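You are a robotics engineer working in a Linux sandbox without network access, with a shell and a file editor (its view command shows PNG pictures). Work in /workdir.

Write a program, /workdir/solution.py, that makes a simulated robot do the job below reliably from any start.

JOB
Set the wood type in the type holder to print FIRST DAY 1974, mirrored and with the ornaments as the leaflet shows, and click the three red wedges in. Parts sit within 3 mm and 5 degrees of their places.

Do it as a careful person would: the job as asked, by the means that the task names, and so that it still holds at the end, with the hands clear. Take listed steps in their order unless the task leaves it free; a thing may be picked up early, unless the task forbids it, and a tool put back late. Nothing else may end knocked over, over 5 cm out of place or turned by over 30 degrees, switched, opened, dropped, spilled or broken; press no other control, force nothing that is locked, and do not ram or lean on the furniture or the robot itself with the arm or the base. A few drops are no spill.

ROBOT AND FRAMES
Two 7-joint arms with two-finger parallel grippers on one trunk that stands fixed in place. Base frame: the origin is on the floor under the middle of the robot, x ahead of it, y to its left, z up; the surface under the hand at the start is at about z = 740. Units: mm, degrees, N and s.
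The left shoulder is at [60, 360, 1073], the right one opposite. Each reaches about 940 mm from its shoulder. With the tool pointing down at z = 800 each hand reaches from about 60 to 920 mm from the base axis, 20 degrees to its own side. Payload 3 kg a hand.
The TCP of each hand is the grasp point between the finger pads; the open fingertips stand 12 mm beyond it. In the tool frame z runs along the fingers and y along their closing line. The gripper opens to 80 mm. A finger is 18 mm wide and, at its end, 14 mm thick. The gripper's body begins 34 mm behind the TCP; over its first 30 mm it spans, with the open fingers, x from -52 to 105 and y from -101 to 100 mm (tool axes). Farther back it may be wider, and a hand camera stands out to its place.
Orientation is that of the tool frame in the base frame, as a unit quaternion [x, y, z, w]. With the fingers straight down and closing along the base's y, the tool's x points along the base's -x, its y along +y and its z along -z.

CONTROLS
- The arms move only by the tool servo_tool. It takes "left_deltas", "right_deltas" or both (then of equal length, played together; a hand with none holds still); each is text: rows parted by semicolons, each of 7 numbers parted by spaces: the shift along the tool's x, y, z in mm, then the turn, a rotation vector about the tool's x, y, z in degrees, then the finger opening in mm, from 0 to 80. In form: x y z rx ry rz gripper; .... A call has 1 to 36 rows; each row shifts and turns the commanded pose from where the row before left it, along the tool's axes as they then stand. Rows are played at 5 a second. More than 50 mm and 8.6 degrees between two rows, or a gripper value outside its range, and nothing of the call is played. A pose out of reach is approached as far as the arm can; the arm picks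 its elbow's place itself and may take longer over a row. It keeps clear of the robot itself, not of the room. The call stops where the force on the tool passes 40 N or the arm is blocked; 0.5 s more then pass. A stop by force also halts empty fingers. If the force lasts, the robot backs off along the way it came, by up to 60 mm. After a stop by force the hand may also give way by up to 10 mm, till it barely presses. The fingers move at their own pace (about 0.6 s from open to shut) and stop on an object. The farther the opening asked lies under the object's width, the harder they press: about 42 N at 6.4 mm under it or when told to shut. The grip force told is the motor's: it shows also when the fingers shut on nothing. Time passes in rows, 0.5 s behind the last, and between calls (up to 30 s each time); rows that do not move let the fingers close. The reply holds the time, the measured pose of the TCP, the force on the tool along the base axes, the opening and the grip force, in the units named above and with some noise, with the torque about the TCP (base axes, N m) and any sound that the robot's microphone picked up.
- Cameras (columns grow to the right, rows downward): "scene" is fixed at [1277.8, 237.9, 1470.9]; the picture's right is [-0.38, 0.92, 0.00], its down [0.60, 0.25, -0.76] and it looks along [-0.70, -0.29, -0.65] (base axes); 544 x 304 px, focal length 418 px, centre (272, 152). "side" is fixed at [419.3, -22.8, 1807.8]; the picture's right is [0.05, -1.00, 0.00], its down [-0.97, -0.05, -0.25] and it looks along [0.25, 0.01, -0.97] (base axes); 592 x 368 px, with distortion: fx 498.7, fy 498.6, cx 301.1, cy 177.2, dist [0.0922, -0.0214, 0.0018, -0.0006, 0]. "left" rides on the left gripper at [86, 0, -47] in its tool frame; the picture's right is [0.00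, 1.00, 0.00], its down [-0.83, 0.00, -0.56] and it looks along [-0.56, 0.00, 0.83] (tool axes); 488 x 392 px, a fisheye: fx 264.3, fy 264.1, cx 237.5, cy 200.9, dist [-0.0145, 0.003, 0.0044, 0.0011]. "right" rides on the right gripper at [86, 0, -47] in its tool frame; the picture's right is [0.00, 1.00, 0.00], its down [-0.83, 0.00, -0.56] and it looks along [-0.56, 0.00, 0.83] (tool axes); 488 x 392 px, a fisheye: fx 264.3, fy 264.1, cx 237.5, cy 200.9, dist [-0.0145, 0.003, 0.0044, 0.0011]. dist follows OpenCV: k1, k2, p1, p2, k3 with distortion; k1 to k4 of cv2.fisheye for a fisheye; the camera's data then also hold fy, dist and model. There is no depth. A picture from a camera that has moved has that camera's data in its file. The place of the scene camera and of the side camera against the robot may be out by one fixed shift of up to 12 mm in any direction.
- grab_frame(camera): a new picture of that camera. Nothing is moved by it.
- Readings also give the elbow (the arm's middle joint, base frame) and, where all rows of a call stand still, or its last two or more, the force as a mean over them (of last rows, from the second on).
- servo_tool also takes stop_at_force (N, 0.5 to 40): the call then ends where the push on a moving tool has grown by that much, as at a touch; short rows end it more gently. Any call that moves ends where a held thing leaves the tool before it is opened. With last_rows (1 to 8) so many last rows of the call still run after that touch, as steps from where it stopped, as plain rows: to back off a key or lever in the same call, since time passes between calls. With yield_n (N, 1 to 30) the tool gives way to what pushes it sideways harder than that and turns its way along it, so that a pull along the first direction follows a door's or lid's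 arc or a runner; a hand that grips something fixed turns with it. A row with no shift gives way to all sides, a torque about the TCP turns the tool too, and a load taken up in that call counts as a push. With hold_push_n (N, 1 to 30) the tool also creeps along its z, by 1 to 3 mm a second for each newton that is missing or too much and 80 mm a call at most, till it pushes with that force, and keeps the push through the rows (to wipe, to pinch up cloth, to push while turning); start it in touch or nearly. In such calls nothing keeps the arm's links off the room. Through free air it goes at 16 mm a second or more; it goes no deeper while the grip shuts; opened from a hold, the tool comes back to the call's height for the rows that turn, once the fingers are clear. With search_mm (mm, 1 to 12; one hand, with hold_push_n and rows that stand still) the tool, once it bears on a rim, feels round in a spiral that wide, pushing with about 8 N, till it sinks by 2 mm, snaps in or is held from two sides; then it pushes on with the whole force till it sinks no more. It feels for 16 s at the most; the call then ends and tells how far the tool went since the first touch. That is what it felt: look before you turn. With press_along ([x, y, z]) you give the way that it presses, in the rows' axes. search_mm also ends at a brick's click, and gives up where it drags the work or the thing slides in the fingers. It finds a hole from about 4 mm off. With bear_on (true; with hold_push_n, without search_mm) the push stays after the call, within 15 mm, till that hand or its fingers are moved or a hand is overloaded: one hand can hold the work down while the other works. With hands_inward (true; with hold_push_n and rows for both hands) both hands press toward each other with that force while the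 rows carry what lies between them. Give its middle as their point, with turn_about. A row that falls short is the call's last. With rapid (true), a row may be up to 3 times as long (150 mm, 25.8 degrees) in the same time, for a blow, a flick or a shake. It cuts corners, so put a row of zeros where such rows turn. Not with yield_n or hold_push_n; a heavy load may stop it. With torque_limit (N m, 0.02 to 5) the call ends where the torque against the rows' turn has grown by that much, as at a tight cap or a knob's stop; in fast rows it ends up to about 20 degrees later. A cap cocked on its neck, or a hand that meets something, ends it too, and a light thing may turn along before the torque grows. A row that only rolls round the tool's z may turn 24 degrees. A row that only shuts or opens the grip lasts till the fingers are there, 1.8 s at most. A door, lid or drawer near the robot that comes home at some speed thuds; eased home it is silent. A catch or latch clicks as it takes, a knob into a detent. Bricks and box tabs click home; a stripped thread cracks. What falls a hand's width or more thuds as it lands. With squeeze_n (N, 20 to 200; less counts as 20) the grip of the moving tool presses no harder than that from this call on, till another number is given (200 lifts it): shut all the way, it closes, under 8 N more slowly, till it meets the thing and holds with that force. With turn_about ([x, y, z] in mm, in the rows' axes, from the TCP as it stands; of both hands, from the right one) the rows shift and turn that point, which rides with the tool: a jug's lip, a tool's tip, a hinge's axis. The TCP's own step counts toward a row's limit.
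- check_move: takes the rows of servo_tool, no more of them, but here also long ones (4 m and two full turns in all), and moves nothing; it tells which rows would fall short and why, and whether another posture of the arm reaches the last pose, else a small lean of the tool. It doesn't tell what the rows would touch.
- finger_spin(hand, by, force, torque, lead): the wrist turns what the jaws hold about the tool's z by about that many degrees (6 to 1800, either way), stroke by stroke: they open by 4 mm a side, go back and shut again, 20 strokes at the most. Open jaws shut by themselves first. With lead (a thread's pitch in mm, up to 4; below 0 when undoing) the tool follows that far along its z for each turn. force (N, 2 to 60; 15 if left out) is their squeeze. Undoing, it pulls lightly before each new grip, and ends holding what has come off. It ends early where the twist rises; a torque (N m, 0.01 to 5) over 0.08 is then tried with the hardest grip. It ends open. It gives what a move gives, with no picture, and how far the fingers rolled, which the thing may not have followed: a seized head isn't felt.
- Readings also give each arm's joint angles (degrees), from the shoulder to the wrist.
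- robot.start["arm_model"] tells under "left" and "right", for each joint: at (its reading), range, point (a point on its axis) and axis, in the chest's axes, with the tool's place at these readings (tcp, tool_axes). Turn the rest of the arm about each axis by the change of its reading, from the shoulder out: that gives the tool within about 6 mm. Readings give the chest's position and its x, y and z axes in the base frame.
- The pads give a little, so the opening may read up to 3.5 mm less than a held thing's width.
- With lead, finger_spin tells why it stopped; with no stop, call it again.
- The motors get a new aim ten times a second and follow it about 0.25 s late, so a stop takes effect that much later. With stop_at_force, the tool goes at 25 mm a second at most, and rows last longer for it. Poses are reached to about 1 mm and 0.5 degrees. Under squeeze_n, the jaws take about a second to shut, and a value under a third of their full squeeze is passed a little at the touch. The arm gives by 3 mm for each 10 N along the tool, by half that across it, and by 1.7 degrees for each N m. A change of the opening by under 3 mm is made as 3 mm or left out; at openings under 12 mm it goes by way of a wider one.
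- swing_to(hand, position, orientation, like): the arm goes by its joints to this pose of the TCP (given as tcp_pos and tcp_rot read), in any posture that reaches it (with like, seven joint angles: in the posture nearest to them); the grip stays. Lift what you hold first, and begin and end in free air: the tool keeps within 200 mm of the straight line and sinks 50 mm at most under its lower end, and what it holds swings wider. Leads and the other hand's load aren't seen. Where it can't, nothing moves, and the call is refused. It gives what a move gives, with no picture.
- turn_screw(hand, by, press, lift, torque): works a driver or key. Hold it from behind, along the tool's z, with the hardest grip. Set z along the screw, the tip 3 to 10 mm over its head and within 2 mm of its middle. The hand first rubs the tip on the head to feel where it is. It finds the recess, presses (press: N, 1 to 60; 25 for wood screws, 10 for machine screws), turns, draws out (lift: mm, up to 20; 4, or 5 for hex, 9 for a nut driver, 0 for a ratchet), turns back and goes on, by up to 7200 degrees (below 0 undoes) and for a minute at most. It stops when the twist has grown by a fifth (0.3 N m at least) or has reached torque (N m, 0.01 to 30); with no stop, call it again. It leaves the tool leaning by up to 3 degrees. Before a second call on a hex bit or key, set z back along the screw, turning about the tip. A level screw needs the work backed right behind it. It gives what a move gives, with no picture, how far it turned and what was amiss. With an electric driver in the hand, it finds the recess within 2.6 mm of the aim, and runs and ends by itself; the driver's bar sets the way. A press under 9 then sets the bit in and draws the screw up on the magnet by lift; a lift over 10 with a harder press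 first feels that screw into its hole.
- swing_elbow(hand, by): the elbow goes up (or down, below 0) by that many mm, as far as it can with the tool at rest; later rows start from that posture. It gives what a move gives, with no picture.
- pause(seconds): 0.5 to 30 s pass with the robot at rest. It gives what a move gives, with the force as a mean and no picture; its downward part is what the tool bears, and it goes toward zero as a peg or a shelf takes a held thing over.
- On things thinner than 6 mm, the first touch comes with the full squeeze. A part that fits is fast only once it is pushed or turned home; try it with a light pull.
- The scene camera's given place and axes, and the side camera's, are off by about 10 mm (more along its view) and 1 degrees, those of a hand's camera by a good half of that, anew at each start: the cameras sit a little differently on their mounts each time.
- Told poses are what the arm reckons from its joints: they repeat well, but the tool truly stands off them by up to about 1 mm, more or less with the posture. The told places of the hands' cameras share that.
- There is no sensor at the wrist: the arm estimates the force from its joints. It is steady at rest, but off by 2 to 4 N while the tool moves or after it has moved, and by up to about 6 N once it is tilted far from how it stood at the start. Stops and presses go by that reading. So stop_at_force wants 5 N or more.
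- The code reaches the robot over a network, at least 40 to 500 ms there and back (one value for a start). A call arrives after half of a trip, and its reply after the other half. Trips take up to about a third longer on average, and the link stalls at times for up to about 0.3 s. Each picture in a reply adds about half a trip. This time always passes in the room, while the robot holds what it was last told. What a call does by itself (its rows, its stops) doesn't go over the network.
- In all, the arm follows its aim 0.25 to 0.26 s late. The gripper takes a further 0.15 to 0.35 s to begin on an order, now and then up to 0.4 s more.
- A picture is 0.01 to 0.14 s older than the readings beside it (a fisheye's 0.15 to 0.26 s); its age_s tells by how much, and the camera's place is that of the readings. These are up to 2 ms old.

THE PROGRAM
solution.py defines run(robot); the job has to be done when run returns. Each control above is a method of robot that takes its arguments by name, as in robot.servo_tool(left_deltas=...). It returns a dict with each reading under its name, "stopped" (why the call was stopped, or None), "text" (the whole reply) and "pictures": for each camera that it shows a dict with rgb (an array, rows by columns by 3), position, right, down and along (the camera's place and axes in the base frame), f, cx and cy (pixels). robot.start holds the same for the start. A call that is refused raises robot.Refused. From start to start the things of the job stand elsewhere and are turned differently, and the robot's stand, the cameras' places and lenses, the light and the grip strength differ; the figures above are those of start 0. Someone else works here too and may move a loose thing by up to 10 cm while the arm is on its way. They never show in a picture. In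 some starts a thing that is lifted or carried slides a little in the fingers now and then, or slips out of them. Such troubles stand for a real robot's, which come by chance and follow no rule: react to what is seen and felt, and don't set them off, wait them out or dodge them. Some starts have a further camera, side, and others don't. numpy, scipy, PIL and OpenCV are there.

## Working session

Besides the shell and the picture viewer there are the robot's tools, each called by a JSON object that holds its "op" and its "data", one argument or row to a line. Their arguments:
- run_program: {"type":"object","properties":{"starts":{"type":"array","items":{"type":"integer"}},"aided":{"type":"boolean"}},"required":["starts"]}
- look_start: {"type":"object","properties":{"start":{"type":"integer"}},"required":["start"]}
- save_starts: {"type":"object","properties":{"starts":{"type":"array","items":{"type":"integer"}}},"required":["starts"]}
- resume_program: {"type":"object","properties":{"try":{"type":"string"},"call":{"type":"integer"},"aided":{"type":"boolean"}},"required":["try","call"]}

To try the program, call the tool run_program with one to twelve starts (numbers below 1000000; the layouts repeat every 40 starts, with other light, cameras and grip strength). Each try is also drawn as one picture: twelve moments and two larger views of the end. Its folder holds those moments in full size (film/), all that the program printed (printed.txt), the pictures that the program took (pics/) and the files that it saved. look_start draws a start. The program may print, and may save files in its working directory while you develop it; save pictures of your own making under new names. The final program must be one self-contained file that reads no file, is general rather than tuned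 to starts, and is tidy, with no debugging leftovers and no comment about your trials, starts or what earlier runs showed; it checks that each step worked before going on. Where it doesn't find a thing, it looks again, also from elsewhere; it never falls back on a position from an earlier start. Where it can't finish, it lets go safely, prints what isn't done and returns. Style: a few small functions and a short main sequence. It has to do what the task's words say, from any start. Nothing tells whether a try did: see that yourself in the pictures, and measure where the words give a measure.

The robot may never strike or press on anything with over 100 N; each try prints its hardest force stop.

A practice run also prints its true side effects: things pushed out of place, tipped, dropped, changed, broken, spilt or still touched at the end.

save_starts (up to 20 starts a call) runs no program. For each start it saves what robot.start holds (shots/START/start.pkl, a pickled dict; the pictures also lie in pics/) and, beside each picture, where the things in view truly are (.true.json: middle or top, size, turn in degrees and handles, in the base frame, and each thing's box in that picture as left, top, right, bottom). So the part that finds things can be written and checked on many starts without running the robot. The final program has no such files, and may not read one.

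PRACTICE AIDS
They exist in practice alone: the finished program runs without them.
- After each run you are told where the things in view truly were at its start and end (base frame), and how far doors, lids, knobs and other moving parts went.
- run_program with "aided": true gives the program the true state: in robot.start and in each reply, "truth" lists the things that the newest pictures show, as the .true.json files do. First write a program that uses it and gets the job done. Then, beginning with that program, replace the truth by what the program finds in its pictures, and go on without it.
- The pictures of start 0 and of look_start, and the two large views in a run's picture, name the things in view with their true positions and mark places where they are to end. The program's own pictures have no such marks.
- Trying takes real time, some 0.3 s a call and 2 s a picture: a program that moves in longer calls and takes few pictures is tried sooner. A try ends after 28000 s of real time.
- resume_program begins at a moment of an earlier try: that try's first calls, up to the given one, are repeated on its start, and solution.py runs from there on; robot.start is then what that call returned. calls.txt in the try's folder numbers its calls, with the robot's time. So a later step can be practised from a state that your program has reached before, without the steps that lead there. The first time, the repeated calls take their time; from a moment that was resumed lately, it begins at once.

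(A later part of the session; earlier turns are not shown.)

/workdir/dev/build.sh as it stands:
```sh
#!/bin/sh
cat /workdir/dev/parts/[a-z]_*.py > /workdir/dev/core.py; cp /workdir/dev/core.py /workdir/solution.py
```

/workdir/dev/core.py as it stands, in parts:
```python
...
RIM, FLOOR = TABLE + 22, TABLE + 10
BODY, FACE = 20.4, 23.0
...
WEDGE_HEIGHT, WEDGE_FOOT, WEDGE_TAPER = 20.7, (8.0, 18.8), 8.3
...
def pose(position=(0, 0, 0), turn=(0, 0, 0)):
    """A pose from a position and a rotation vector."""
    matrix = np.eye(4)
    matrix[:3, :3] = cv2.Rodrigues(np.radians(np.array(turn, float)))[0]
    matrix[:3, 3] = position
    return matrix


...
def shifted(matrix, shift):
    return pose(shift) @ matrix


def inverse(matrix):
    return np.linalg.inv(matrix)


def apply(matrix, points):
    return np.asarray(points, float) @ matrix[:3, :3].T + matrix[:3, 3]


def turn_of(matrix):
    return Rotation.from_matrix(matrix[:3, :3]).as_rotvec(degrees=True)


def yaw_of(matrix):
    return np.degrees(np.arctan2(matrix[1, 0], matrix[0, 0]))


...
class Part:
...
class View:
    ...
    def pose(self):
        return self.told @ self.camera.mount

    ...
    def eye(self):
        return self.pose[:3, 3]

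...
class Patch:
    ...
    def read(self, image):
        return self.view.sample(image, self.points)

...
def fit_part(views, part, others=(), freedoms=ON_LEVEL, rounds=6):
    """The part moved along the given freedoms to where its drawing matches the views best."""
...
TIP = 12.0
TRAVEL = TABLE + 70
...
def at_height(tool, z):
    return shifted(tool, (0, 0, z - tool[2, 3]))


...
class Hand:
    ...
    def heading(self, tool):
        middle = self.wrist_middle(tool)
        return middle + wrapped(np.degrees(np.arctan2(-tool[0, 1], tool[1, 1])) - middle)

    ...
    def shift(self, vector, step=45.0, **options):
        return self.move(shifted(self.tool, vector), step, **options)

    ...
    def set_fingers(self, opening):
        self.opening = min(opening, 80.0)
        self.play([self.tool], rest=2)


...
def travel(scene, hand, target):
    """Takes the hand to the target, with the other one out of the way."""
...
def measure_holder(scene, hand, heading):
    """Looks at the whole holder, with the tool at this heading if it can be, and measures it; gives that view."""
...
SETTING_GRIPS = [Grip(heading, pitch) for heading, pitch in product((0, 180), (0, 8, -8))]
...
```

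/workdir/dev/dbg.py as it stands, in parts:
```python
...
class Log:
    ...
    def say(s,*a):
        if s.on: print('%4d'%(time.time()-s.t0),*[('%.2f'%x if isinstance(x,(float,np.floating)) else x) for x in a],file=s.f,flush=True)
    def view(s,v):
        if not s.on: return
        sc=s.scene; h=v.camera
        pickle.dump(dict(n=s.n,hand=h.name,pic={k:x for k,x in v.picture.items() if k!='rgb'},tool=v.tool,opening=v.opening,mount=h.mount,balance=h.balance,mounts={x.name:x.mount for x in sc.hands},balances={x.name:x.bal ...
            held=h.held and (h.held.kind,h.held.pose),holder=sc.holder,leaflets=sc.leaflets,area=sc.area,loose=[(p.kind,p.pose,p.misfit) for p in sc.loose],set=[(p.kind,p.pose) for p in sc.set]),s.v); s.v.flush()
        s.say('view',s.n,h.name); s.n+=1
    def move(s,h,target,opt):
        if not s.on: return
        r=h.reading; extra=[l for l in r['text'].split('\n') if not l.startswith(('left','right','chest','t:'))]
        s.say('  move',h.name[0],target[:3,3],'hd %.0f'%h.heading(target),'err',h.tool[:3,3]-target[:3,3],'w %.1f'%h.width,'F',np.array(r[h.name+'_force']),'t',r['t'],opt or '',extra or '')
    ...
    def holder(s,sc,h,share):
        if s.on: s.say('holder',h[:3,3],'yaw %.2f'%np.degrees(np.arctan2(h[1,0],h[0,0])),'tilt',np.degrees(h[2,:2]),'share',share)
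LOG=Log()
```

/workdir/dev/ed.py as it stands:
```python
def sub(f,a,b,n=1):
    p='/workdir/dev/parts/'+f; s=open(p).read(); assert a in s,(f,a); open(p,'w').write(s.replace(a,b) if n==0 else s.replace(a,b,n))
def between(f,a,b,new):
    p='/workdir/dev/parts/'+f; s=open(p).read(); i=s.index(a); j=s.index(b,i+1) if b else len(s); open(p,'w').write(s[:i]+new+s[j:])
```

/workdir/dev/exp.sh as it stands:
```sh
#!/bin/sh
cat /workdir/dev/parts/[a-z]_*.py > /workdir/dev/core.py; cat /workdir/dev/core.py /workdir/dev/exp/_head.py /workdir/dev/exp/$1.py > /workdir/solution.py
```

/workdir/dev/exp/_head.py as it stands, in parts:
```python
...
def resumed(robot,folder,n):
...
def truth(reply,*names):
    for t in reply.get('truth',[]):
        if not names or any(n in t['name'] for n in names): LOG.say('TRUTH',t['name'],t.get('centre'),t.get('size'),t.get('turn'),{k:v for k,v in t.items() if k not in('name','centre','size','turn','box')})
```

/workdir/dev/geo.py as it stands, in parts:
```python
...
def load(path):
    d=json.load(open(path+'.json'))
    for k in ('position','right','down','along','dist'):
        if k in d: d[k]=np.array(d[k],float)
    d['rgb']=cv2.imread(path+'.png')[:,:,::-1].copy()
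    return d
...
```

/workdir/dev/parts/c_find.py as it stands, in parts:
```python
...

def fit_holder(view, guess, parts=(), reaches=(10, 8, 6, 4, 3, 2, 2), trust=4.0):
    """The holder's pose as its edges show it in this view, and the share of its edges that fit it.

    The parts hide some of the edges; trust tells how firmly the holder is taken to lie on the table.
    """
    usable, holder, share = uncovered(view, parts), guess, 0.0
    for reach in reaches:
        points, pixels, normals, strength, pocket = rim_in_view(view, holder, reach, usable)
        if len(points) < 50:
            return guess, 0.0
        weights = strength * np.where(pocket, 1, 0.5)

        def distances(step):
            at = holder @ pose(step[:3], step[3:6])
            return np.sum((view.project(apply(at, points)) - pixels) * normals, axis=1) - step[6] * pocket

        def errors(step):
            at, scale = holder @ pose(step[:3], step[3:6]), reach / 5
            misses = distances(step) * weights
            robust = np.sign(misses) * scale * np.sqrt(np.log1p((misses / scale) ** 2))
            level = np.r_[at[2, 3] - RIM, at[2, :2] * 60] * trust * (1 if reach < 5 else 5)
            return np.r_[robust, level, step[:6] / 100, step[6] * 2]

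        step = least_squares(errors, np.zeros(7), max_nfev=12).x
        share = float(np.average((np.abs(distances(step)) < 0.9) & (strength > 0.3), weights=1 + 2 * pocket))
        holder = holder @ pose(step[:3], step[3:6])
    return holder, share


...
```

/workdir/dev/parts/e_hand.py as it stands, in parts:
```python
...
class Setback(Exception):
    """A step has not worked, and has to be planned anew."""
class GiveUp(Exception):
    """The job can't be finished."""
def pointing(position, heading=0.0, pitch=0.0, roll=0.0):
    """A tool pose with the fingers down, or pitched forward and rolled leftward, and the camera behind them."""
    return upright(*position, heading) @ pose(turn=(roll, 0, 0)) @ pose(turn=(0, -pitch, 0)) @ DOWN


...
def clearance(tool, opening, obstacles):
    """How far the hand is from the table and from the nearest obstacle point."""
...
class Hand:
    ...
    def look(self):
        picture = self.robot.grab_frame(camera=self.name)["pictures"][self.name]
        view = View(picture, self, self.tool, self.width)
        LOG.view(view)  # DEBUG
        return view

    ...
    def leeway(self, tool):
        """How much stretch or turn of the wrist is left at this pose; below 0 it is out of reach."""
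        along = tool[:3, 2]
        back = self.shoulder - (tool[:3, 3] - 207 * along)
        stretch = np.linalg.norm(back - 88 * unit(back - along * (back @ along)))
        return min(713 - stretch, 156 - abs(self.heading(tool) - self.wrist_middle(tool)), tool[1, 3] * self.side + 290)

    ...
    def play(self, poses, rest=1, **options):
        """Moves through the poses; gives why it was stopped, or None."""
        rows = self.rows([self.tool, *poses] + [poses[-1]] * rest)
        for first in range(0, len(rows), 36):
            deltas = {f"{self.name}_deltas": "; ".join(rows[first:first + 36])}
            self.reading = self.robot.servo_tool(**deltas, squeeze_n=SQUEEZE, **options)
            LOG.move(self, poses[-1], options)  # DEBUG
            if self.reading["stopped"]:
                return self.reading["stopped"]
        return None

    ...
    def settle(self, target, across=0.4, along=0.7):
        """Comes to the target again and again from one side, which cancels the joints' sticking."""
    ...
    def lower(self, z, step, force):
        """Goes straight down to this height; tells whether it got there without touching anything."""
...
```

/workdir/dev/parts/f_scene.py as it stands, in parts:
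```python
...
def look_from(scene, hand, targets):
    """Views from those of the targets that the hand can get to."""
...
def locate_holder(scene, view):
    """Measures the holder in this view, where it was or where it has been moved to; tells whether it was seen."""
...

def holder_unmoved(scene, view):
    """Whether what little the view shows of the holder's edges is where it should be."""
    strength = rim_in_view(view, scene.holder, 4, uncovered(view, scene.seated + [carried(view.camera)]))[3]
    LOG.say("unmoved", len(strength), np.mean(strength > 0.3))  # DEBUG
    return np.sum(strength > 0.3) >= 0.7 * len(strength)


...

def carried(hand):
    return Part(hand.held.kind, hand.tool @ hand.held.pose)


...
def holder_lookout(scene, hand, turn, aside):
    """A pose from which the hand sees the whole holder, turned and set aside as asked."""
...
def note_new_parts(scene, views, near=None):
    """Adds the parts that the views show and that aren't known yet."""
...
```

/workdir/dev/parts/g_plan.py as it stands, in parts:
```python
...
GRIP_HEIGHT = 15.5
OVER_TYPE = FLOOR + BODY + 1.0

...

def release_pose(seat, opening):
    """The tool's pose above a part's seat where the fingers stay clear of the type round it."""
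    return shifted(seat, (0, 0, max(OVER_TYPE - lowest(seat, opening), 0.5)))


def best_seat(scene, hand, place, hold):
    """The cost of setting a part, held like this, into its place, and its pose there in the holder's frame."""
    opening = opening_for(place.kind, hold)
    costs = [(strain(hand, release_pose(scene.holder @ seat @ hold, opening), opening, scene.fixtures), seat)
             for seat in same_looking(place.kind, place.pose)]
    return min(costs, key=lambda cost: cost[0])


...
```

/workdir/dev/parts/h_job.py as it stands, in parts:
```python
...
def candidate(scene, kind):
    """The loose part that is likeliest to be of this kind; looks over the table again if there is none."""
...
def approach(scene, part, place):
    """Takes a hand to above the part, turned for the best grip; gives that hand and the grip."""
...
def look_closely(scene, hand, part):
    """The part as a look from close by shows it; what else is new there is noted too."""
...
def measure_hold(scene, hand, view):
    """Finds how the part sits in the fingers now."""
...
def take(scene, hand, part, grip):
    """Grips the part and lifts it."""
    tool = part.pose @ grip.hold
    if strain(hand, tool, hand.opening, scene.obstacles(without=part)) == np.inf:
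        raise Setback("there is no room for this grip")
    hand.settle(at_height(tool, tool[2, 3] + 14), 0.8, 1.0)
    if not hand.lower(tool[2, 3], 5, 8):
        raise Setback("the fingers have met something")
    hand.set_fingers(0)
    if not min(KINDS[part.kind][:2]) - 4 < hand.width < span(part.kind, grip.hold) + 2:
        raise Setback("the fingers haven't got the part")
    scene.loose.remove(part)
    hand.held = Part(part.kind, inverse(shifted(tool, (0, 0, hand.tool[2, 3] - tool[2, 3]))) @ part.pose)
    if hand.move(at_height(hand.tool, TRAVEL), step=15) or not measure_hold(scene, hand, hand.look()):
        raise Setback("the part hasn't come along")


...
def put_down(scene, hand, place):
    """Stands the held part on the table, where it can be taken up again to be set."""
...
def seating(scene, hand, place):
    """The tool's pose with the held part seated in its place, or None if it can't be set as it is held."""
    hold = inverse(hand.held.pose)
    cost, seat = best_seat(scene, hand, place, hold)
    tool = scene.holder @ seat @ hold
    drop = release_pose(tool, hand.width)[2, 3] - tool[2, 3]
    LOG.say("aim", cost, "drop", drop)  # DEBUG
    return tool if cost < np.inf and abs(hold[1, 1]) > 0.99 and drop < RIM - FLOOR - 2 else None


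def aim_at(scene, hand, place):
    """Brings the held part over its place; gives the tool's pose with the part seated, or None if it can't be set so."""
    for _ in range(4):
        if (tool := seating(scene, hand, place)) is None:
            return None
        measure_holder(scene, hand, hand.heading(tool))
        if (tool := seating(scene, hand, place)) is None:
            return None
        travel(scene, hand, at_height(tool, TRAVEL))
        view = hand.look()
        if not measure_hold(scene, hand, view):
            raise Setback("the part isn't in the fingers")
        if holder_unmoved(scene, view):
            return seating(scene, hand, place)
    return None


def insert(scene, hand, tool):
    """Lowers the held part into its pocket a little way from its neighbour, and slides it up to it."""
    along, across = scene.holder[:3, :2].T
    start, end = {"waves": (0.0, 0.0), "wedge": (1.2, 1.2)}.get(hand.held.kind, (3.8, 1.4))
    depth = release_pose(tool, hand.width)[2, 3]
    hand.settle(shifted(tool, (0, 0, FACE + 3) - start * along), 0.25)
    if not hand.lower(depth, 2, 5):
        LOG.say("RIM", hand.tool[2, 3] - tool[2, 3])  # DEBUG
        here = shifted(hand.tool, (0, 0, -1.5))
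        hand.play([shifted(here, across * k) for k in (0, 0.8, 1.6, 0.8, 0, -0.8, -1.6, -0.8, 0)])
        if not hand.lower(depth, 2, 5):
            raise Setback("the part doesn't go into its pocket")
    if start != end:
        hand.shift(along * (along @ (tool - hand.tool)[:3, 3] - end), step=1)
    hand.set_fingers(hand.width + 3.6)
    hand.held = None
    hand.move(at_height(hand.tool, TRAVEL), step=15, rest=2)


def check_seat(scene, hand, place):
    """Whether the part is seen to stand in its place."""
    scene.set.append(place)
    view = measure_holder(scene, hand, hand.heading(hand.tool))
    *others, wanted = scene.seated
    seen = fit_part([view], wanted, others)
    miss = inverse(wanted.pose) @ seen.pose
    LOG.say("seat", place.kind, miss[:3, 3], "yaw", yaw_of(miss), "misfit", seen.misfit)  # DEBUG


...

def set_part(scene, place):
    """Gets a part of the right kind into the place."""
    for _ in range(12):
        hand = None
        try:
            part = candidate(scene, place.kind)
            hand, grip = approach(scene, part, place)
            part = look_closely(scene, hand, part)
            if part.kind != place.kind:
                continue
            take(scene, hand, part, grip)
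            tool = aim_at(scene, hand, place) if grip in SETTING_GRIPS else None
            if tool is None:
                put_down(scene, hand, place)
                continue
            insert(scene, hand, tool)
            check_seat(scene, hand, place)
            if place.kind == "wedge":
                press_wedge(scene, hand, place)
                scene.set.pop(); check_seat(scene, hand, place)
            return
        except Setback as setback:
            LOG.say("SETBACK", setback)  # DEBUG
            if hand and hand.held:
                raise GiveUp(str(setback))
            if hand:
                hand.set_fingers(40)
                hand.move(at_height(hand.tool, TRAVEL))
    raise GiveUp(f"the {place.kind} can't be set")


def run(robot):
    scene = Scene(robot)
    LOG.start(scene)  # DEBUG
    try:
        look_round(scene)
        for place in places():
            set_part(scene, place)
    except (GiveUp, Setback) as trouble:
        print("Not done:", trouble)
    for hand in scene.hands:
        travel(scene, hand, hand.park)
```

View /workdir/view/a.png

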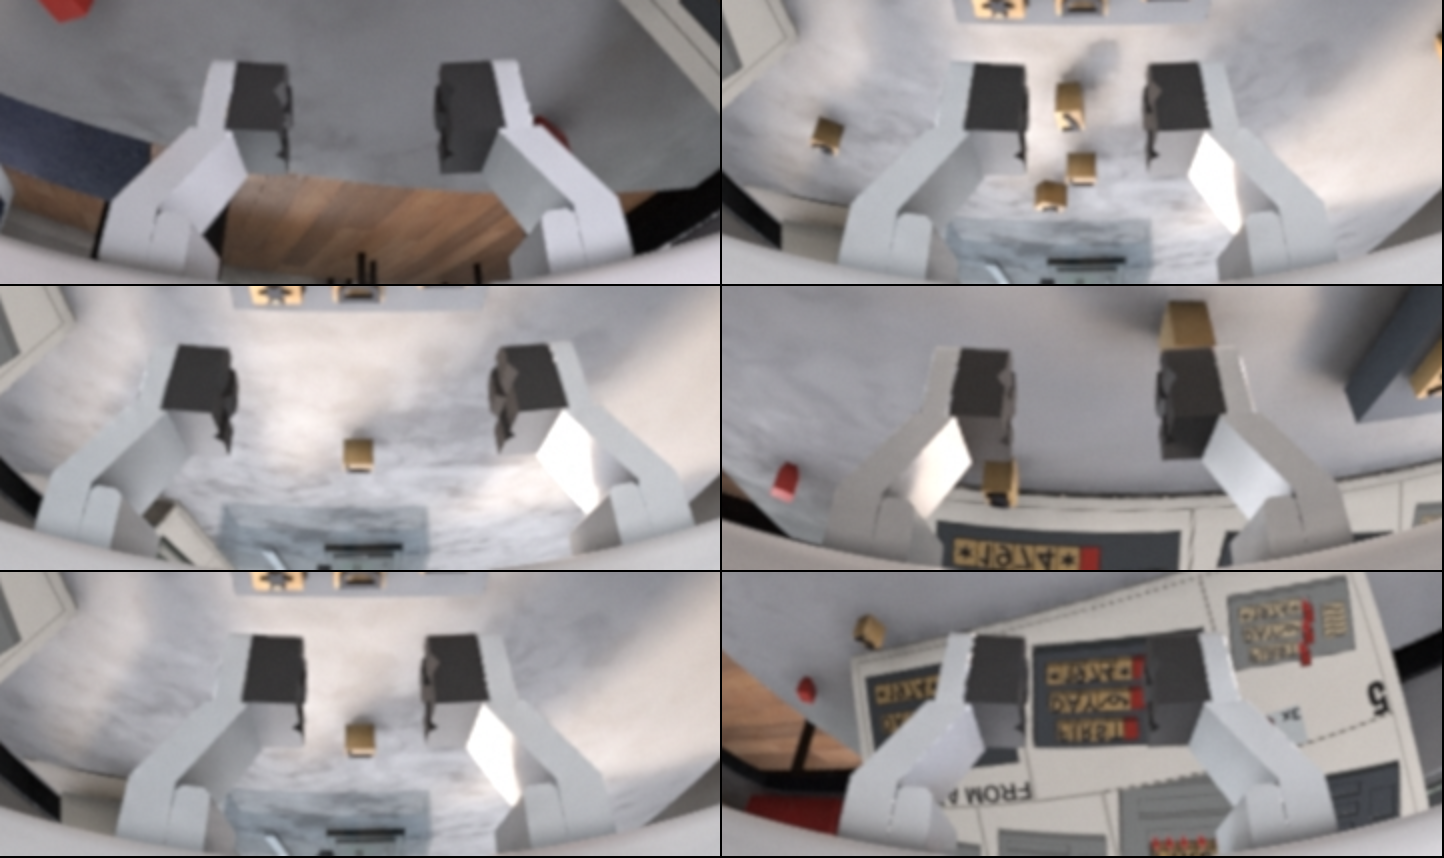

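```bash
cd /workdir/dev; cat > /tmp/e.py <<'E'
import sys; sys.path.insert(0,'/workdir/dev')
from ed import *
sub('c_find.py','trust=4.0','trust=0.5')
sub('c_find.py','at[2, :2] * 60] * trust * (1 if reach < 5 else 5)','at[2, :2] * 400] * trust * (1 if reach < 5 else 10)')
sub('g_plan.py','OVER_TYPE = FLOOR + BODY + 1.0','OVER_TYPE = FLOOR + BODY + 1.0 - RIM')
sub('g_plan.py','def release_pose(seat, opening):','def release_pose(scene, seat, opening):')
sub('g_plan.py','max(OVER_TYPE - lowest','max(scene.holder[2, 3] + OVER_TYPE - lowest')
sub('g_plan.py','release_pose(scene.holder @ seat','release_pose(scene, scene.holder @ seat')
sub('h_job.py','release_pose(tool,','release_pose(scene, tool,',0)
s=open('/workdir/dev/dbg.py').read()
s=s.replace("s.say('view',s.n,h.name)","s.say('view',s.n,h.name,'elbow',h.reading.get(h.name+'_elbow'))")
open('/workdir/dev/dbg.py','w').write(s)
E
python3 /tmp/e.py; cat > exp/e6.py <<'E'
def wtruth(robot,hand):
    truth(robot.grab_frame(camera=hand.name),'wedge')
def run(robot):
    scene=resumed(robot,'018_start12',39); hand=scene.hands[1]; place=scene.set[-1]
    view=measure_holder(scene,hand,hand.heading(hand.tool)); wtruth(robot,hand)
    *others,wanted=scene.seated
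    fr=np.zeros((6,6)); fr[:3,:3]=np.eye(3); fr[3:,3:]=4*np.eye(3)
    seen=fit_part([view],Part('wedge',shifted(wanted.pose,(0,0,3)),seated=True),others,fr); m=inverse(wanted.pose)@seen.pose; LOG.say('wedge',m[:3,3],turn_of(m),seen.misfit)
    tool=hand.tool; hand.set_fingers(0)
    top = scene.holder @ place.pose @ pose((-4, 0, WEDGE_HEIGHT))
    tool = shifted(tool, top[:3, 3] - apply(tool, (0, 0, TIP))); LOG.say('tool',tool[:3,3])
    travel(scene, hand, at_height(tool, TRAVEL))
    hand.move(shifted(tool, (0, 0, 12)), step=10, stop_at_force=8)
    hand.move(shifted(tool, (0, 0, -3)), step=1, stop_at_force=5)
    wtruth(robot,hand)
    for k in range(10):
        hand.shift((0,0,-1.2),rest=3); wtruth(robot,hand)
        if hand.reading['right_force'][2]>32: break
    hand.move(at_height(tool, TRAVEL))
    view=measure_holder(scene,hand,hand.heading(hand.tool)); wtruth(robot,hand)
    *others,wanted=scene.seated
    seen=fit_part([view],wanted,others,fr); m=inverse(wanted.pose)@seen.pose; LOG.say('wedge',m[:3,3],turn_of(m),seen.misfit)
E
sh exp.sh e6; tail -9 ../runs/018_start12/calls.txt
```

```text
403 690.5 s servo_tool
404 692.2 s servo_tool
405 692.4 s grab_frame
406 695.1 s servo_tool
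407 695.2 s grab_frame
408 698.1 s servo_tool
409 698.3 s grab_frame
410 702.6 s servo_tool
411 702.8 s grab_frame
```

{"op": "resume_program", "data": {
  "try": "018_start12",
  "call": 405,
  "aided": true
}}

```text
start 12: the program ran to its end; ended at 725 s after 32 calls; force stops 0; side effects: none; picture: runs/019_start12/film.png
truly, at the start (base frame, mm): type holder middle [659.0, 68.0, 751.0], turned 88.0 degrees; letter f type middle [610.0, -105.0, 752.0], turned -139.0 degrees; letter i type middle [775.0, 149.0, 752.0], turned 0.0 degrees; letter r type middle [488.0, 292.0, 752.0], turned 10.0 degrees; letter s type middle [778.0, -103.0, 752.0], turned -160.0 degrees; letter t type middle [497.0, 68.0, 752.0], turned 85.0 degrees; letter d type middle [628.0, -187.0, 752.0], turned -24.0 degrees; letter a type middle [750.0, -6.0, 752.0], turned 146.0 degrees; letter y type middle [756.0, 54.0, 752.0], turned -122.0 degrees; post horn type middle [765.0, -341.0, 752.0], turned -84.0 degrees; star type middle [689.0, 371.0, 752.0], turned -121.0 degrees; figure one type middle [723.0, -224.0, 752.0], turned -73.0 degrees; figure nine type middle [845.0, 295.0, 752.0], turned 60.0 degrees; figure seven type middle [669.0, 238.0, 752.0], turned 5.0 degrees; figure four type middle [423.0, 215.0, 752.0], turned 117.0 degrees; star type middle [569.0, 198.0, 752.0], turned 27.0 degrees
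truly, at the end (base frame, mm): type holder middle [659.0, 68.0, 751.0], turned 88.0 degrees; letter f type middle [626.0, 126.0, 762.0], turned 89.0 degrees; letter i type middle [626.0, 115.0, 762.0], turned -91.0 degrees; letter r type middle [626.0, 102.0, 762.0], turned 89.0 degrees; letter s type middle [625.0, 87.0, 762.0], turned -91.0 degrees; letter t type middle [626.0, 72.0, 762.0], turned 89.0 degrees; letter d type middle [660.0, 132.0, 762.0], turned 88.0 degrees; letter a type middle [660.0, 115.0, 762.0], turned 88.0 degrees; letter y type middle [660.0, 98.0, 762.0], turned 88.0 degrees; post horn type middle [659.0, 72.0, 762.0], turned 89.0 degrees; star type middle [692.0, 58.0, 762.0], turned 89.0 degrees; figure one type middle [694.0, 118.0, 762.0], turned 89.0 degrees; figure nine type middle [693.0, 104.0, 762.0], turned 88.0 degrees; figure seven type middle [692.0, 90.0, 762.0], turned 88.0 degrees; figure four type middle [692.0, 74.0, 762.0], turned 88.0 degrees; star type middle [694.0, 132.0, 762.0], turned 89.0 degrees
```

```bash
cd /workdir; cut -c1-260 runs/019_start12/debug.txt | head -70
```

```text
 393   move r [658.5   84.37 883.86] hd 88 err [-0.2  -0.57 -0.26] w 23.8 F [ 0.8  1.  -1.1] t 693.80  
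 394 view 0 right elbow [238.0, -116.1, 1197.1]
 394 holder [658.12  69.6  763.54] yaw 88.39 tilt [ 0.04 -0.  ] share 0.93
 395 wedge [-1.67  0.68  1.56] [1.37 2.15 0.45] 0.04
 397   move r [658.3  83.8 883.6] hd 88 err [0. 0. 0.] w 0.0 F [ 1.   1.1 -1. ] t 696.70  
 397 tool [624.28  54.48 784.23]
 397   move r [624.28  54.48 810.  ] hd 88 err [ 0.22  0.52 -0.1 ] w 0.0 F [ 1.7  2.2 -1.6] t 698.20  
 398   move r [624.28  54.48 796.23] hd 88 err [-0.38 -0.18 -0.03] w 0.0 F [-1.   1.5  0.3] t 699.60 {'stop_at_force': 8} 
 401   move r [624.28  54.48 781.23] hd 88 err [0.52 0.02 4.17] w 0.0 F [0.7 1.  0.2] t 703.40 {'stop_at_force': 5} ["stopped in row 15 (right hand): the force on the tool changed by as much as was asked; the commanded pose now lies on the row's line, as far a
 404   move r [624.8  54.5 784.2] hd 88 err [0.1 0.1 1.1] w 0.0 F [0.5 0.9 2.3] t 705.20  
 407   move r [624.9  54.6 784.1] hd 88 err [0.  0.1 1.2] w 0.0 F [-0.1  0.5  4.1] t 706.90  
 411   move r [624.9  54.7 784.1] hd 88 err [0.  0.1 1.1] w 0.0 F [-1.6 -0.3  8.2] t 708.70  
 413   move r [624.9  54.8 784. ] hd 88 err [0.  0.  1.1] w 0.0 F [-0.7  0.5  9.3] t 710.40  
 416   move r [624.9  54.8 783.9] hd 88 err [0.  0.  1.2] w 0.0 F [-1.2  0.3 11.3] t 712.20  
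 419   move r [624.9  54.8 783.9] hd 88 err [0.  0.  1.2] w 0.0 F [-2.2 -0.4 13.4] t 713.90  
 422   move r [624.9  54.8 783.9] hd 88 err [-0.4 -0.2  0.1] w 0.0 F [-3.8 -1.  14. ] t 715.60  ['heard: snap']
 425   move r [624.5  54.6 782.8] hd 88 err [0.1 0.2 1.2] w 0.0 F [-5.9 -2.2 16.4] t 717.40  
 428   move r [624.6  54.8 782.8] hd 88 err [-0.1  0.2  1.2] w 0.0 F [-5.6 -1.7 19.7] t 719.10  
 431   move r [624.5  55.  782.8] hd 88 err [0.  0.  1.2] w 0.0 F [-6.1 -2.1 21.5] t 720.80  
 433   move r [624.28  54.48 810.  ] hd 88 err [ -0.08  -0.18 -10.8 ] w 0.0 F [0.2 0.1 0.4] t 722.20  
 434   move r [658.56  84.59 883.54] hd 88 err [-0.16 -0.59  0.16] w 0.0 F [-1.2 -0.2  0. ] t 723.90  
 435 view 1 right elbow [238.1, -114.9, 1196.0]
 435 holder [658.18  69.63 763.63] yaw 88.36 tilt [ 0.03 -0.  ] share 0.94
 436 wedge [ 0.16  0.49 -0.24] [ 0.75 -1.52  0.88] 0.04
```

```bash
cd /workdir; grep -n -B12 -A6 'left the tool' runs/016_start33/debug.txt | cut -c1-230; cat runs/016_start33/printed.txt | head; grep -l 'left the tool' runs/*/debug.txt runs/*/printed.txt 2>/dev/null
```

```text
106- 176 view 26 left
107- 180   move l [729.84  45.91 810.  ] hd -151 err [ 0.06  0.19 -0.3 ] w 34.4 F [-0.8 -1.3 -1.3] t 210.30  
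108- 181 view 27 left
109- 183   move l [729.84  45.91 810.  ] hd -61 err [-0.24  0.09  1.1 ] w 34.4 F [-0.4 -0.5 -1.8] t 214.40  
110- 185 view 28 left
111- 187   move l [729.84  45.91 810.  ] hd 29 err [-0.64  0.49 -0.4 ] w 34.4 F [-0.6 -0.1 -0.5] t 218.30  
112- 188   move l [729.84  45.91 790.  ] hd 29 err [ 0.56 -0.21 -0.5 ] w 34.4 F [-0.2 -0.1  0.3] t 220.10  
113- 189   move l [729.84  45.91 790.  ] hd 29 err [0.56 0.09 0.2 ] w 34.4 F [-0.3 -0.9 -0.9] t 221.80  
114- 190   move l [730.4  46.  767.5] hd 29 err [-0.5 -0.7  0.5] w 34.4 F [ 0.2  0.5 -0.9] t 223.70 {'stop_at_force': 8} 
115- 191   move l [729.9  45.3 768. ] hd 29 err [0. 0. 0.] w 19.6 F [ 0.2  0.6 -0.7] t 225.50  
116- 192   move l [729.84  45.91 810.  ] hd 29 err [0.06 0.69 0.4 ] w 19.6 F [-0.4 -0.3 -2.3] t 227.00  
117- 193 view 29 left
118: 197   move l [729.84  45.91 810.  ] hd -151 err [ 0.46  1.69 -0.3 ] w 0.0 F [-0.5  1.   0.4] t 232.20  ['stopped in row 21 (left hand): the held thing left the tool; the commanded pose is now the measured one']
Traceback (most recent call last):
  File "solution.py", line 1341, in run
    travel(scene,hand,at_height(p.pose@Grip(a).hold,TRAVEL)); hand.look(); notes.append((LOG.n-1,'held',p.kind,hold))
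    ~~~~~~^^^^^^^^^^^^^^^^^^^^^^^^^^^^^^^^^^^^^^^^^^^^^^^^^^
  File "solution.py", line 831, in travel
    raise Setback(stopped or "the arm falls short")
runs/016_start33/debug.txt
runs/016_start33/printed.txt
```

```bash
cd /workdir/dev; cat t20.py | head -60; python3 -c "
import pickle,numpy as np
np.set_printoptions(precision=0,suppress=True,linewidth=200)
L=pickle.load(open('layouts.pkl','rb')); print(type(L),len(L)); k=list(L)[0] if isinstance(L,dict) else 0; print(str(L[k])[:1500])"
```

```text
from dv import *
Ls=pickle.load(open('layouts.pkl','rb'))
class Rb:
    start=pickle.load(open('/workdir/shots/0/start.pkl','rb'))
def scene_of(s):
    H,parts,B=Ls[s]; sc=Scene(Rb); b=B[0] if B[0] is not None else sheet_pose(830,0,0)
    b=sheet_pose(b[0,3]-3,b[1,3],0); o=B[1] if B[1] is not None and B[1][1,3]>b[1,3]+550 else shifted(b,(5,630,0))
    sc.leaflets=[b,o]; sc.fixtures=np.vstack([leaflet_points(b,0),leaflet_points(o,1)]); sc.holder=H; sc.loose=list(parts)
    sc.area=cv2.convexHull(np.float32([p.middle[:2] for p in parts]+[H[:2,3]])); return sc
if __name__=='__main__':
  for s in map(int,sys.argv[1:]) if sys.argv[1:] else range(40):
    sc=scene_of(s); t=time.time(); out=[]; nd=0;nf=0
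    for pl in places():
        if not settings(sc,pl): out.append('NOSET:'+pl.kind); continue
        c=[p for p in sc.loose if p.kind==pl.kind]
        if not c: continue
        p=c[0]; plan=None
        for c_,h,g in ways_to_take(sc,p,pl):
            h.opening=opening_for(p.kind,g.hold)
            if route(sc,h,h.park,p.pose@g.hold): plan=g; break
        if plan is None: out.append('NOPICK:%s%s yaw %d dleaf %s'%(p.kind,p.middle[:2],yaw_of(p.pose),p.middle[:2]-sc.leaflets[0][:2,3]))
        elif g in SETTING_GRIPS: nd+=1
        else:
            nf+=1; T=p.pose@g.hold
            if stopover(sc,h,pl,g.hold) is None: out.append('NOSTOP')
            if g.awkwardness>2.6: out.append('%s(p%d t%d r%d c%.0f l%.0f)'%(p.kind,g.pitch,wrapped(g.heading,90),g.roll,clearance(T,h.opening,sc.fixtures),h.leeway(T)))
        sc.loose.remove(p)
    out and print(s,nd,nf,'%.0fs'%(time.time()-t),*out,flush=True)
<class 'dict'> 40Traceback (most recent call last):
  File "<string>", line 4, in <module>
    L=pickle.load(open('layouts.pkl','rb')); print(type(L),len(L)); k=list(L)[0] if isinstance(L,dict) else 0; print(str(L[k])[:1500])
                                                                                                                     ~~~^^^^^^
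    result = user_function(self)
  File "<string>", line 11, in __repr__
AttributeError: 'Part' object has no attribute 'rivals'
```

```bash
cd /workdir/dev; cat > /tmp/e.py <<'E'
import sys; sys.path.insert(0,'/workdir/dev')
from ed import *
between('f_scene.py','def holder_unmoved','def carried','''def measure_holder(scene, hand, tool):
    """Measures the holder from just past a pose in which the tool is to work there; gives that view."""
    close = [at_height(tool @ pose((-ahead, 0, 0)), TRAVEL + up) for ahead, up in ((46, 0), (23, 30), (0, 70))]
    close = [at for at in close if hand.leeway(at) > 0 and clearance(at, hand.opening, scene.fixtures) > 4][:1]
    for _ in range(3):
        for target in close:
            travel(scene, hand, target)
            before = scene.holder
            if locate_holder(scene, view := hand.look()):
                return view
        for turn in (0, 60, -60):
            views = look_from(scene, hand, [shifted(holder_lookout(scene, hand, turn, 0), (0, 0, 60))])
            if any(locate_holder(scene, view) for view in views):
                return views[0]
    raise GiveUp("the holder can't be found")


''')
between('h_job.py','def aim_at','def insert','''def aim_at(scene, hand, place):
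    """Measures holder and hold; gives the tool's pose with the part seated, or None if it can't be set so."""
    for _ in range(4):
        if (tool := seating(scene, hand, place)) is None:
            return None
        view = measure_holder(scene, hand, tool)
        measure_hold(scene, hand, view)
        meant, tool = tool, seating(scene, hand, place)
        if tool is None or np.linalg.norm((tool - meant)[:3, 3]) < 15:
            return tool
    return None


''')
sub('h_job.py','''    if hand.move(at_height(hand.tool, TRAVEL), step=15) or not measure_hold(scene, hand, hand.look()):
''','''    if hand.move(at_height(hand.tool, TRAVEL), step=15, rest=0):
''')
sub('h_job.py','''    hand.settle(shifted(tool, (0, 0, FACE + 3) - start * along), 0.25)
''','''    travel(scene, hand, at_height(shifted(tool, -start * along), TRAVEL))
    hand.settle(shifted(tool, (0, 0, FACE + 3) - start * along), 0.25)
''')
between('h_job.py','def check_seat','def set_part','''def check_seat(scene, hand, place, tool):
    """Whether the part is seen to stand in its place."""
    scene.set.append(place)
    view = measure_holder(scene, hand, tool)
    *others, wanted = scene.seated
    seen = fit_part([view], Part(place.kind, wanted.pose @ pose((-1.4 * (place.kind != "waves"), 0, 0)), seated=True), others)
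    miss = inverse(wanted.pose) @ seen.pose
    LOG.say("seat", place.kind, miss[:3, 3], "yaw", yaw_of(miss), "misfit", seen.misfit)  # DEBUG
    return seen.misfit < 0.33 and abs(miss[0, 3] + 1.4) < 4 and abs(miss[1, 3]) < 2


def press_wedge(scene, hand, place):
    """Pushes a wedge down with the shut fingertips; tells whether it was heard to click."""
    hand.set_fingers(0)
    top = apply(scene.holder @ place.pose, (-5, 0, WEDGE_HEIGHT + TIP))
    tool = pointing(top, hand.heading(hand.tool))
    travel(scene, hand, at_height(tool, TRAVEL))
    hand.settle(shifted(tool, (0, 0, 10)), 1.0, 1.0)
    hand.lower(top[2] - 18, 1, 25)
    clicked = "heard" in hand.reading["text"]
    hand.move(at_height(tool, TRAVEL))
    return clicked


''')
between('h_job.py','def set_part','def run','''def set_part(scene, place):
    """Gets a part of the right kind into the place."""
    for _ in range(6):
        hand = None
        try:
            part = candidate(scene, place.kind)
            hand, grip = approach(scene, part, place)
            part = look_closely(scene, hand, part)
            if part.kind != place.kind:
                continue
            take(scene, hand, part, grip)
            tool = aim_at(scene, hand, place) if grip in SETTING_GRIPS else None
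            if tool is None:
                put_down(scene, hand, place)
                continue
            insert(scene, hand, tool)
            if not check_seat(scene, hand, place, tool):
                raise GiveUp("not seated")
            if place.kind == "wedge":
                LOG.say("CLICK", press_wedge(scene, hand, place))
                scene.set.pop(); check_seat(scene, hand, place, tool)
            return
        except Setback as setback:
            LOG.say("SETBACK", setback)  # DEBUG
            if hand and hand.held:
                if hand.width > 5:
                    raise GiveUp(str(setback))
                hand.held = None
                hand.set_fingers(40)
                here = hand.tool
                travel(scene, hand, at_height(here, TRAVEL + 30))
                known = len(scene.loose)
                note_new_parts(scene, [hand.look()], here[:3, 3])
                if not any(part.kind == place.kind and part.misfit < 0.17 for part in scene.loose[known:]):
                    raise GiveUp("dropped")
            elif hand:
                hand.set_fingers(40)
                hand.move(at_height(hand.tool, TRAVEL))
    raise GiveUp(f"the {place.kind} can't be set")


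''')
sub('e_hand.py','''            if self.reading["stopped"]:
''','''            if self.held and self.opening == 0 and self.width < 5:
                raise Setback("the part has slipped out")
            if self.reading["stopped"]:
''')
sub('h_job.py','''        print("Not done:", trouble)
    for hand in scene.hands:
''','''        print("Not done:", trouble)
        return
    for hand in scene.hands:
''')
E
python3 /tmp/e.py; sh build.sh; python3 -c "import core"
```

```text
(no output)
```

{"op": "run_program", "data": {
  "starts": [33,3,7,11]
}}

```text
start 33: the program ran to its end; ended at 256 s after 140 calls; force stops 0; side effects: none; picture: runs/020_start33/film.png
truly, at the start (base frame, mm): type holder middle [549.0, 123.0, 751.0], turned 11.0 degrees; letter f type middle [730.0, 46.0, 752.0], turned 29.0 degrees; letter i type middle [646.0, -31.0, 752.0], turned 79.0 degrees; letter r type middle [774.0, 266.0, 752.0], turned 8.0 degrees; letter s type middle [786.0, -188.0, 752.0], turned -72.0 degrees; letter t type middle [751.0, 351.0, 752.0], turned 151.0 degrees; letter d type middle [742.0, 202.0, 752.0], turned 120.0 degrees; letter a type middle [885.0, -112.0, 752.0], turned 148.0 degrees; letter y type middle [827.0, 216.0, 752.0], turned -163.0 degrees; post horn type middle [781.0, 2.0, 752.0], turned 59.0 degrees; star type middle [725.0, 312.0, 752.0], turned -81.0 degrees; figure one type middle [720.0, -153.0, 752.0], turned -43.0 degrees; figure nine type middle [889.0, 442.0, 752.0], turned 93.0 degrees; figure seven type middle [685.0, 301.0, 752.0], turned 15.0 degrees; figure four type middle [526.0, 410.0, 752.0], turned 19.0 degrees; star type middle [769.0, 150.0, 752.0], turned 152.0 degrees
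truly, at the end (base frame, mm): type holder middle [549.0, 123.0, 751.0], turned 11.0 degrees; letter f type middle [600.0, 167.0, 762.0], turned 10.0 degrees; letter i type middle [587.0, 165.0, 762.0], turned -170.0 degrees; letter r type middle [575.0, 162.0, 762.0], turned 10.0 degrees; letter s type middle [542.0, 156.0, 757.0], turned -169.0 degrees; letter t type middle [751.0, 351.0, 752.0], turned 151.0 degrees; letter d type middle [742.0, 202.0, 752.0], turned 120.0 degrees; letter a type middle [885.0, -112.0, 752.0], turned 148.0 degrees; letter y type middle [827.0, 216.0, 752.0], turned -163.0 degrees; post horn type middle [781.0, 2.0, 752.0], turned 59.0 degrees; star type middle [725.0, 312.0, 752.0], turned -81.0 degrees; figure one type middle [720.0, -153.0, 752.0], turned -43.0 degrees; figure nine type middle [889.0, 442.0, 752.0], turned 93.0 degrees; figure seven type middle [685.0, 301.0, 752.0], turned 15.0 degrees; figure four type middle [526.0, 410.0, 752.0], turned 19.0 degrees; star type middle [769.0, 150.0, 752.0], turned 152.0 degrees
Not done: not seated

start 3: the program ran to its end; ended at 389 s after 271 calls; force stops 0; side effects: none; picture: runs/020_start3/film.png
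truly, at the start (base frame, mm): type holder middle [725.0, 140.0, 751.0], turned -90.0 degrees; letter f type middle [641.0, 35.0, 752.0], turned -77.0 degrees; letter i type middle [854.0, 59.0, 752.0], turned -138.0 degrees; letter r type middle [851.0, 344.0, 752.0], turned 64.0 degrees; letter s type middle [624.0, -54.0, 752.0], turned 138.0 degrees; letter t type middle [614.0, 151.0, 752.0], turned -142.0 degrees; letter d type middle [669.0, -66.0, 752.0], turned -75.0 degrees; letter a type middle [799.0, 21.0, 752.0], turned -104.0 degrees; letter y type middle [565.0, 186.0, 752.0], turned -40.0 degrees; post horn type middle [786.0, 299.0, 752.0], turned -62.0 degrees; star type middle [628.0, 396.0, 752.0], turned -101.0 degrees; figure one type middle [803.0, -39.0, 752.0], turned -47.0 degrees; figure nine type middle [521.0, 242.0, 752.0], turned -122.0 degrees; figure seven type middle [621.0, 355.0, 752.0], turned 11.0 degrees; figure four type middle [838.0, 223.0, 752.0], turned 67.0 degrees; star type middle [649.0, 285.0, 752.0], turned -70.0 degrees
truly, at the end (base frame, mm): type holder middle [725.0, 140.0, 751.0], turned -90.0 degrees; letter f type middle [759.0, 83.0, 762.0], turned -90.0 degrees; letter i type middle [758.0, 95.0, 762.0], turned -90.0 degrees; letter r type middle [758.0, 107.0, 762.0], turned -90.0 degrees; letter s type middle [758.0, 122.0, 762.0], turned 90.0 degrees; letter t type middle [758.0, 139.0, 762.0], turned -91.0 degrees; letter d type middle [725.0, 79.0, 762.0], turned -90.0 degrees; letter a type middle [853.0, 101.0, 752.0], turned -103.0 degrees; letter y type middle [565.0, 186.0, 752.0], turned -40.0 degrees; post horn type middle [786.0, 299.0, 752.0], turned -62.0 degrees; star type middle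 [628.0, 396.0, 752.0], turned -101.0 degrees; figure one type middle [803.0, -39.0, 752.0], turned -47.0 degrees; figure nine type middle [521.0, 242.0, 752.0], turned -122.0 degrees; figure seven type middle [621.0, 355.0, 752.0], turned 11.0 degrees; figure four type middle [838.0, 223.0, 752.0], turned 67.0 degrees; star type middle [649.0, 285.0, 752.0], turned -70.0 degrees
Not done: the A can't be reached

start 7: the program ran to its end; ended at 835 s after 487 calls; force stops 0; side effects: none; picture: runs/020_start7/film.png
truly, at the start (base frame, mm): type holder middle [702.0, -17.0, 751.0], turned 93.0 degrees; letter f type middle [586.0, -158.0, 752.0], turned -65.0 degrees; letter i type middle [502.0, 25.0, 752.0], turned 93.0 degrees; letter r type middle [481.0, 318.0, 752.0], turned 69.0 degrees; letter s type middle [491.0, -208.0, 752.0], turned -80.0 degrees; letter t type middle [777.0, 228.0, 752.0], turned 31.0 degrees; letter d type middle [729.0, -164.0, 752.0], turned -11.0 degrees; letter a type middle [571.0, 2.0, 752.0], turned -17.0 degrees; letter y type middle [567.0, 91.0, 752.0], turned 156.0 degrees; post horn type middle [641.0, -199.0, 752.0], turned 149.0 degrees; star type middle [563.0, 178.0, 752.0], turned 158.0 degrees; figure one type middle [786.0, -140.0, 752.0], turned 175.0 degrees; figure nine type middle [742.0, 366.0, 752.0], turned -108.0 degrees; figure seven type middle [615.0, 59.0, 752.0], turned -81.0 degrees; figure four type middle [617.0, 113.0, 752.0], turned 167.0 degrees; star type middle [733.0, 158.0, 752.0], turned -93.0 degrees
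truly, at the end (base frame, mm): type holder middle [702.0, -17.0, 751.0], turned 93.0 degrees; letter f type middle [666.0, 40.0, 762.0], turned 93.0 degrees; letter i type middle [667.0, 28.0, 762.0], turned 93.0 degrees; letter r type middle [667.0, 15.0, 762.0], turned 93.0 degrees; letter s type middle [667.0, 0.0, 762.0], turned -87.0 degrees; letter t type middle [669.0, -15.0, 762.0], turned 93.0 degrees; letter d type middle [699.0, 47.0, 762.0], turned 93.0 degrees; letter a type middle [700.0, 30.0, 762.0], turned 93.0 degrees; letter y type middle [700.0, 13.0, 762.0], turned 93.0 degrees; post horn type middle [702.0, -12.0, 762.0], turned 93.0 degrees; star type middle [736.0, -22.0, 762.0], turned 93.0 degrees; figure one type middle [733.0, 37.0, 762.0], turned 93.0 degrees; figure nine type middle [734.0, 24.0, 762.0], turned 92.0 degrees; figure seven type middle [734.0, 9.0, 762.0], turned 93.0 degrees; figure four type middle [735.0, -6.0, 762.0], turned 93.0 degrees; star type middle [733.0, 51.0, 762.0], turned -87.0 degrees

start 11: the program ran to its end; ended at 485 s after 283 calls; force stops 0; side effects: tf horn is still touched; picture: runs/020_start11/film.png
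truly, at the start (base frame, mm): type holder middle [664.0, 24.0, 751.0], turned 83.0 degrees; letter f type middle [709.0, 177.0, 752.0], turned 143.0 degrees; letter i type middle [759.0, -110.0, 752.0], turned 69.0 degrees; letter r type middle [510.0, 357.0, 752.0], turned 66.0 degrees; letter s type middle [686.0, -334.0, 752.0], turned 135.0 degrees; letter t type middle [458.0, -38.0, 752.0], turned 78.0 degrees; letter d type middle [722.0, -169.0, 752.0], turned -127.0 degrees; letter a type middle [552.0, -2.0, 752.0], turned 12.0 degrees; letter y type middle [780.0, 78.0, 752.0], turned 126.0 degrees; post horn type middle [575.0, -278.0, 752.0], turned 148.0 degrees; star type middle [584.0, 213.0, 752.0], turned 58.0 degrees; figure one type middle [758.0, -160.0, 752.0], turned 173.0 degrees; figure nine type middle [827.0, 324.0, 752.0], turned 0.0 degrees; figure seven type middle [517.0, 58.0, 752.0], turned 18.0 degrees; figure four type middle [452.0, 167.0, 752.0], turned -122.0 degrees; star type middle [786.0, 127.0, 752.0], turned -80.0 degrees
truly, at the end (base frame, mm): type holder middle [664.0, 24.0, 751.0], turned 83.0 degrees; letter f type middle [637.0, 86.0, 762.0], turned 83.0 degrees; letter i type middle [637.0, 72.0, 762.0], turned 83.0 degrees; letter r type middle [634.0, 59.0, 762.0], turned 83.0 degrees; letter s type middle [632.0, 45.0, 762.0], turned 83.0 degrees; letter t type middle [631.0, 30.0, 762.0], turned 83.0 degrees; letter d type middle [672.0, 86.0, 762.0], turned 83.0 degrees; letter a type middle [670.0, 69.0, 762.0], turned 83.0 degrees; letter y type middle [667.0, 51.0, 762.0], turned 82.0 degrees; post horn type middle [665.0, 27.0, 781.0], turned 83.0 degrees; star type middle [584.0, 213.0, 752.0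], turned 58.0 degrees; figure one type middle [758.0, -160.0, 752.0], turned 173.0 degrees; figure nine type middle [827.0, 324.0, 752.0], turned 0.0 degrees; figure seven type middle [517.0, 58.0, 752.0], turned 18.0 degrees; figure four type middle [452.0, 167.0, 752.0], turned -122.0 degrees; star type middle [786.0, 127.0, 752.0], turned -80.0 degrees
Not done: the part doesn't go into its pocket
```

```bash
cd /workdir; for s in 33 3 7 11; do echo == $s; grep -E 'seat|SETBACK|CLICK|RIM|left the|heard' runs/020_start$s/debug.txt | cut -c1-150 | sed 's/  */ /g'; done
```

```text
== 33
 204 seat F [-1.46 0.23 0. ] yaw 1.01 misfit 0.11
 230 RIM 5.92
 239 seat I [-3.17 0.44 -0. ] yaw 0.28 misfit 0.11
 266 seat R [-1.71 0.24 0. ] yaw 0.64 misfit 0.20
 296 seat S [-2.71 0.04 0. ] yaw -0.63 misfit 0.34
== 3
 218 seat F [-1.43 0.45 0. ] yaw 0.59 misfit 0.07
 270 seat I [-0.94 0.41 0. ] yaw -0.79 misfit 0.12
 323 seat R [-0.32 -0.19 0. ] yaw 0.26 misfit 0.12
 349 seat S [-0.57 0.15 0. ] yaw -0.03 misfit 0.12
 377 seat T [-1.95 -0.11 -0. ] yaw -0.89 misfit 0.10
 438 seat D [-2.05 0.21 0. ] yaw -0.47 misfit 0.11
 445 SETBACK the A isn't as it was seen before
== 7
 209 seat F [-0.51 0.13 -0. ] yaw 0.27 misfit 0.09
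 236 seat I [-1.17 -0.19 -0. ] yaw -0.30 misfit 0.07
 262 seat R [ 0.56 -0.26 -0. ] yaw 0.34 misfit 0.12
 275 move r [ 490.6 -207.7 810. ] hd 102 err [-0.3 -0.3 0.1] w 0.0 F [0.2 0.2 0.6] t 228.50 ['stopped in row 3 (right hand): the held thing left 
 275 SETBACK the part has slipped out
 305 seat S [-1.48 -0.13 0. ] yaw -0.33 misfit 0.12
 337 seat T [-0.75 0.14 -0. ] yaw -0.86 misfit 0.06
 378 seat D [-2.59 0.17 0. ] yaw -0.30 misfit 0.12
 407 seat A [-1.54 -0.26 0. ] yaw -1.36 misfit 0.16
 440 seat Y [-1.18 -0.01 -0. ] yaw 0.95 misfit 0.13
 463 seat horn [-2.01 0.18 0. ] yaw 0.83 misfit 0.12
 484 RIM 10.22
 493 seat star [ 0.42 -0.17 -0. ] yaw -0.24 misfit 0.07
 546 seat 1 [-0.43 -0.29 0. ] yaw 0.39 misfit 0.15
 577 seat 9 [-0.03 -0.1 -0. ] yaw -0.57 misfit 0.09
 627 seat 7 [-1.94 -0.03 -0. ] yaw 0.16 misfit 0.05
 669 seat 4 [-1.37 -0.4 0. ] yaw 0.01 misfit 0.07
 711 seat star [-0.77 0.23 -0. ] yaw -0.79 misfit 0.06
 751 seat waves [-0.57 0.36 -0. ] yaw -0.07 misfit 0.11
 779 seat wedge [ 0.2 0.24 -0. ] yaw -0.36 misfit 0.04
 791 move r [668. -34.9 764.76] hd 93 err [ 1. -0.6 17.94] w 0.0 F [0.4 0. 0.2] t 748.20 {'stop_at_force': 25} ['heard: snap', "stopped in ro
 793 CLICK True
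 795 seat wedge [-0.68 -0.1 -0. ] yaw 0.16 misfit 0.04
 824 seat wedge [ 0.33 -0.09 -0. ] yaw -0.37 misfit 0.04
 834 move r [702.5 -40.6 765.22] hd 93 err [ 0.2 -0.2 17.58] w 0.0 F [-0.4 0.5 4.1] t 787.20 {'stop_at_force': 25} ['heard: snap', "stopped in
 835 CLICK True
 838 seat wedge [-0.37 -0.1 -0. ] yaw -0.06 misfit 0.03
 861 seat wedge [0.15 0.44 0. ] yaw 0.06 misfit 0.04
 871 move r [736.3 -42.4 764.95] hd 92 err [ 0.7 0.2 17.95] w 0.0 F [-1.4 0.4 0.5] t 825.10 {'stop_at_force': 25} ['heard: snap', "stopped in
 872 CLICK True
 874 seat wedge [-0.07 0.1 0. ] yaw 0.06 misfit 0.03
== 11
 179 SETBACK the F isn't as it was seen before
 211 seat F [-0.98 -0.19 -0. ] yaw 0.88 misfit 0.11
 245 seat I [-1.3 -0.07 0. ] yaw -0.64 misfit 0.12
 281 seat R [-1.38 0.42 0. ] yaw -0.01 misfit 0.12
 320 seat S [-1.74 -0.21 0. ] yaw -0.23 misfit 0.15
 355 seat T [-1.85 -0.12 0. ] yaw 0.41 misfit 0.11
 415 seat D [-0.69 0.19 -0. ] yaw 0.03 misfit 0.10
 446 seat A [-1.85 -0.02 -0. ] yaw 0.02 misfit 0.11
 500 seat Y [-4.57 0.21 -0. ] yaw -0.60 misfit 0.10
 521 RIM 21.62
 525 SETBACK the part doesn't go into its pocket
```

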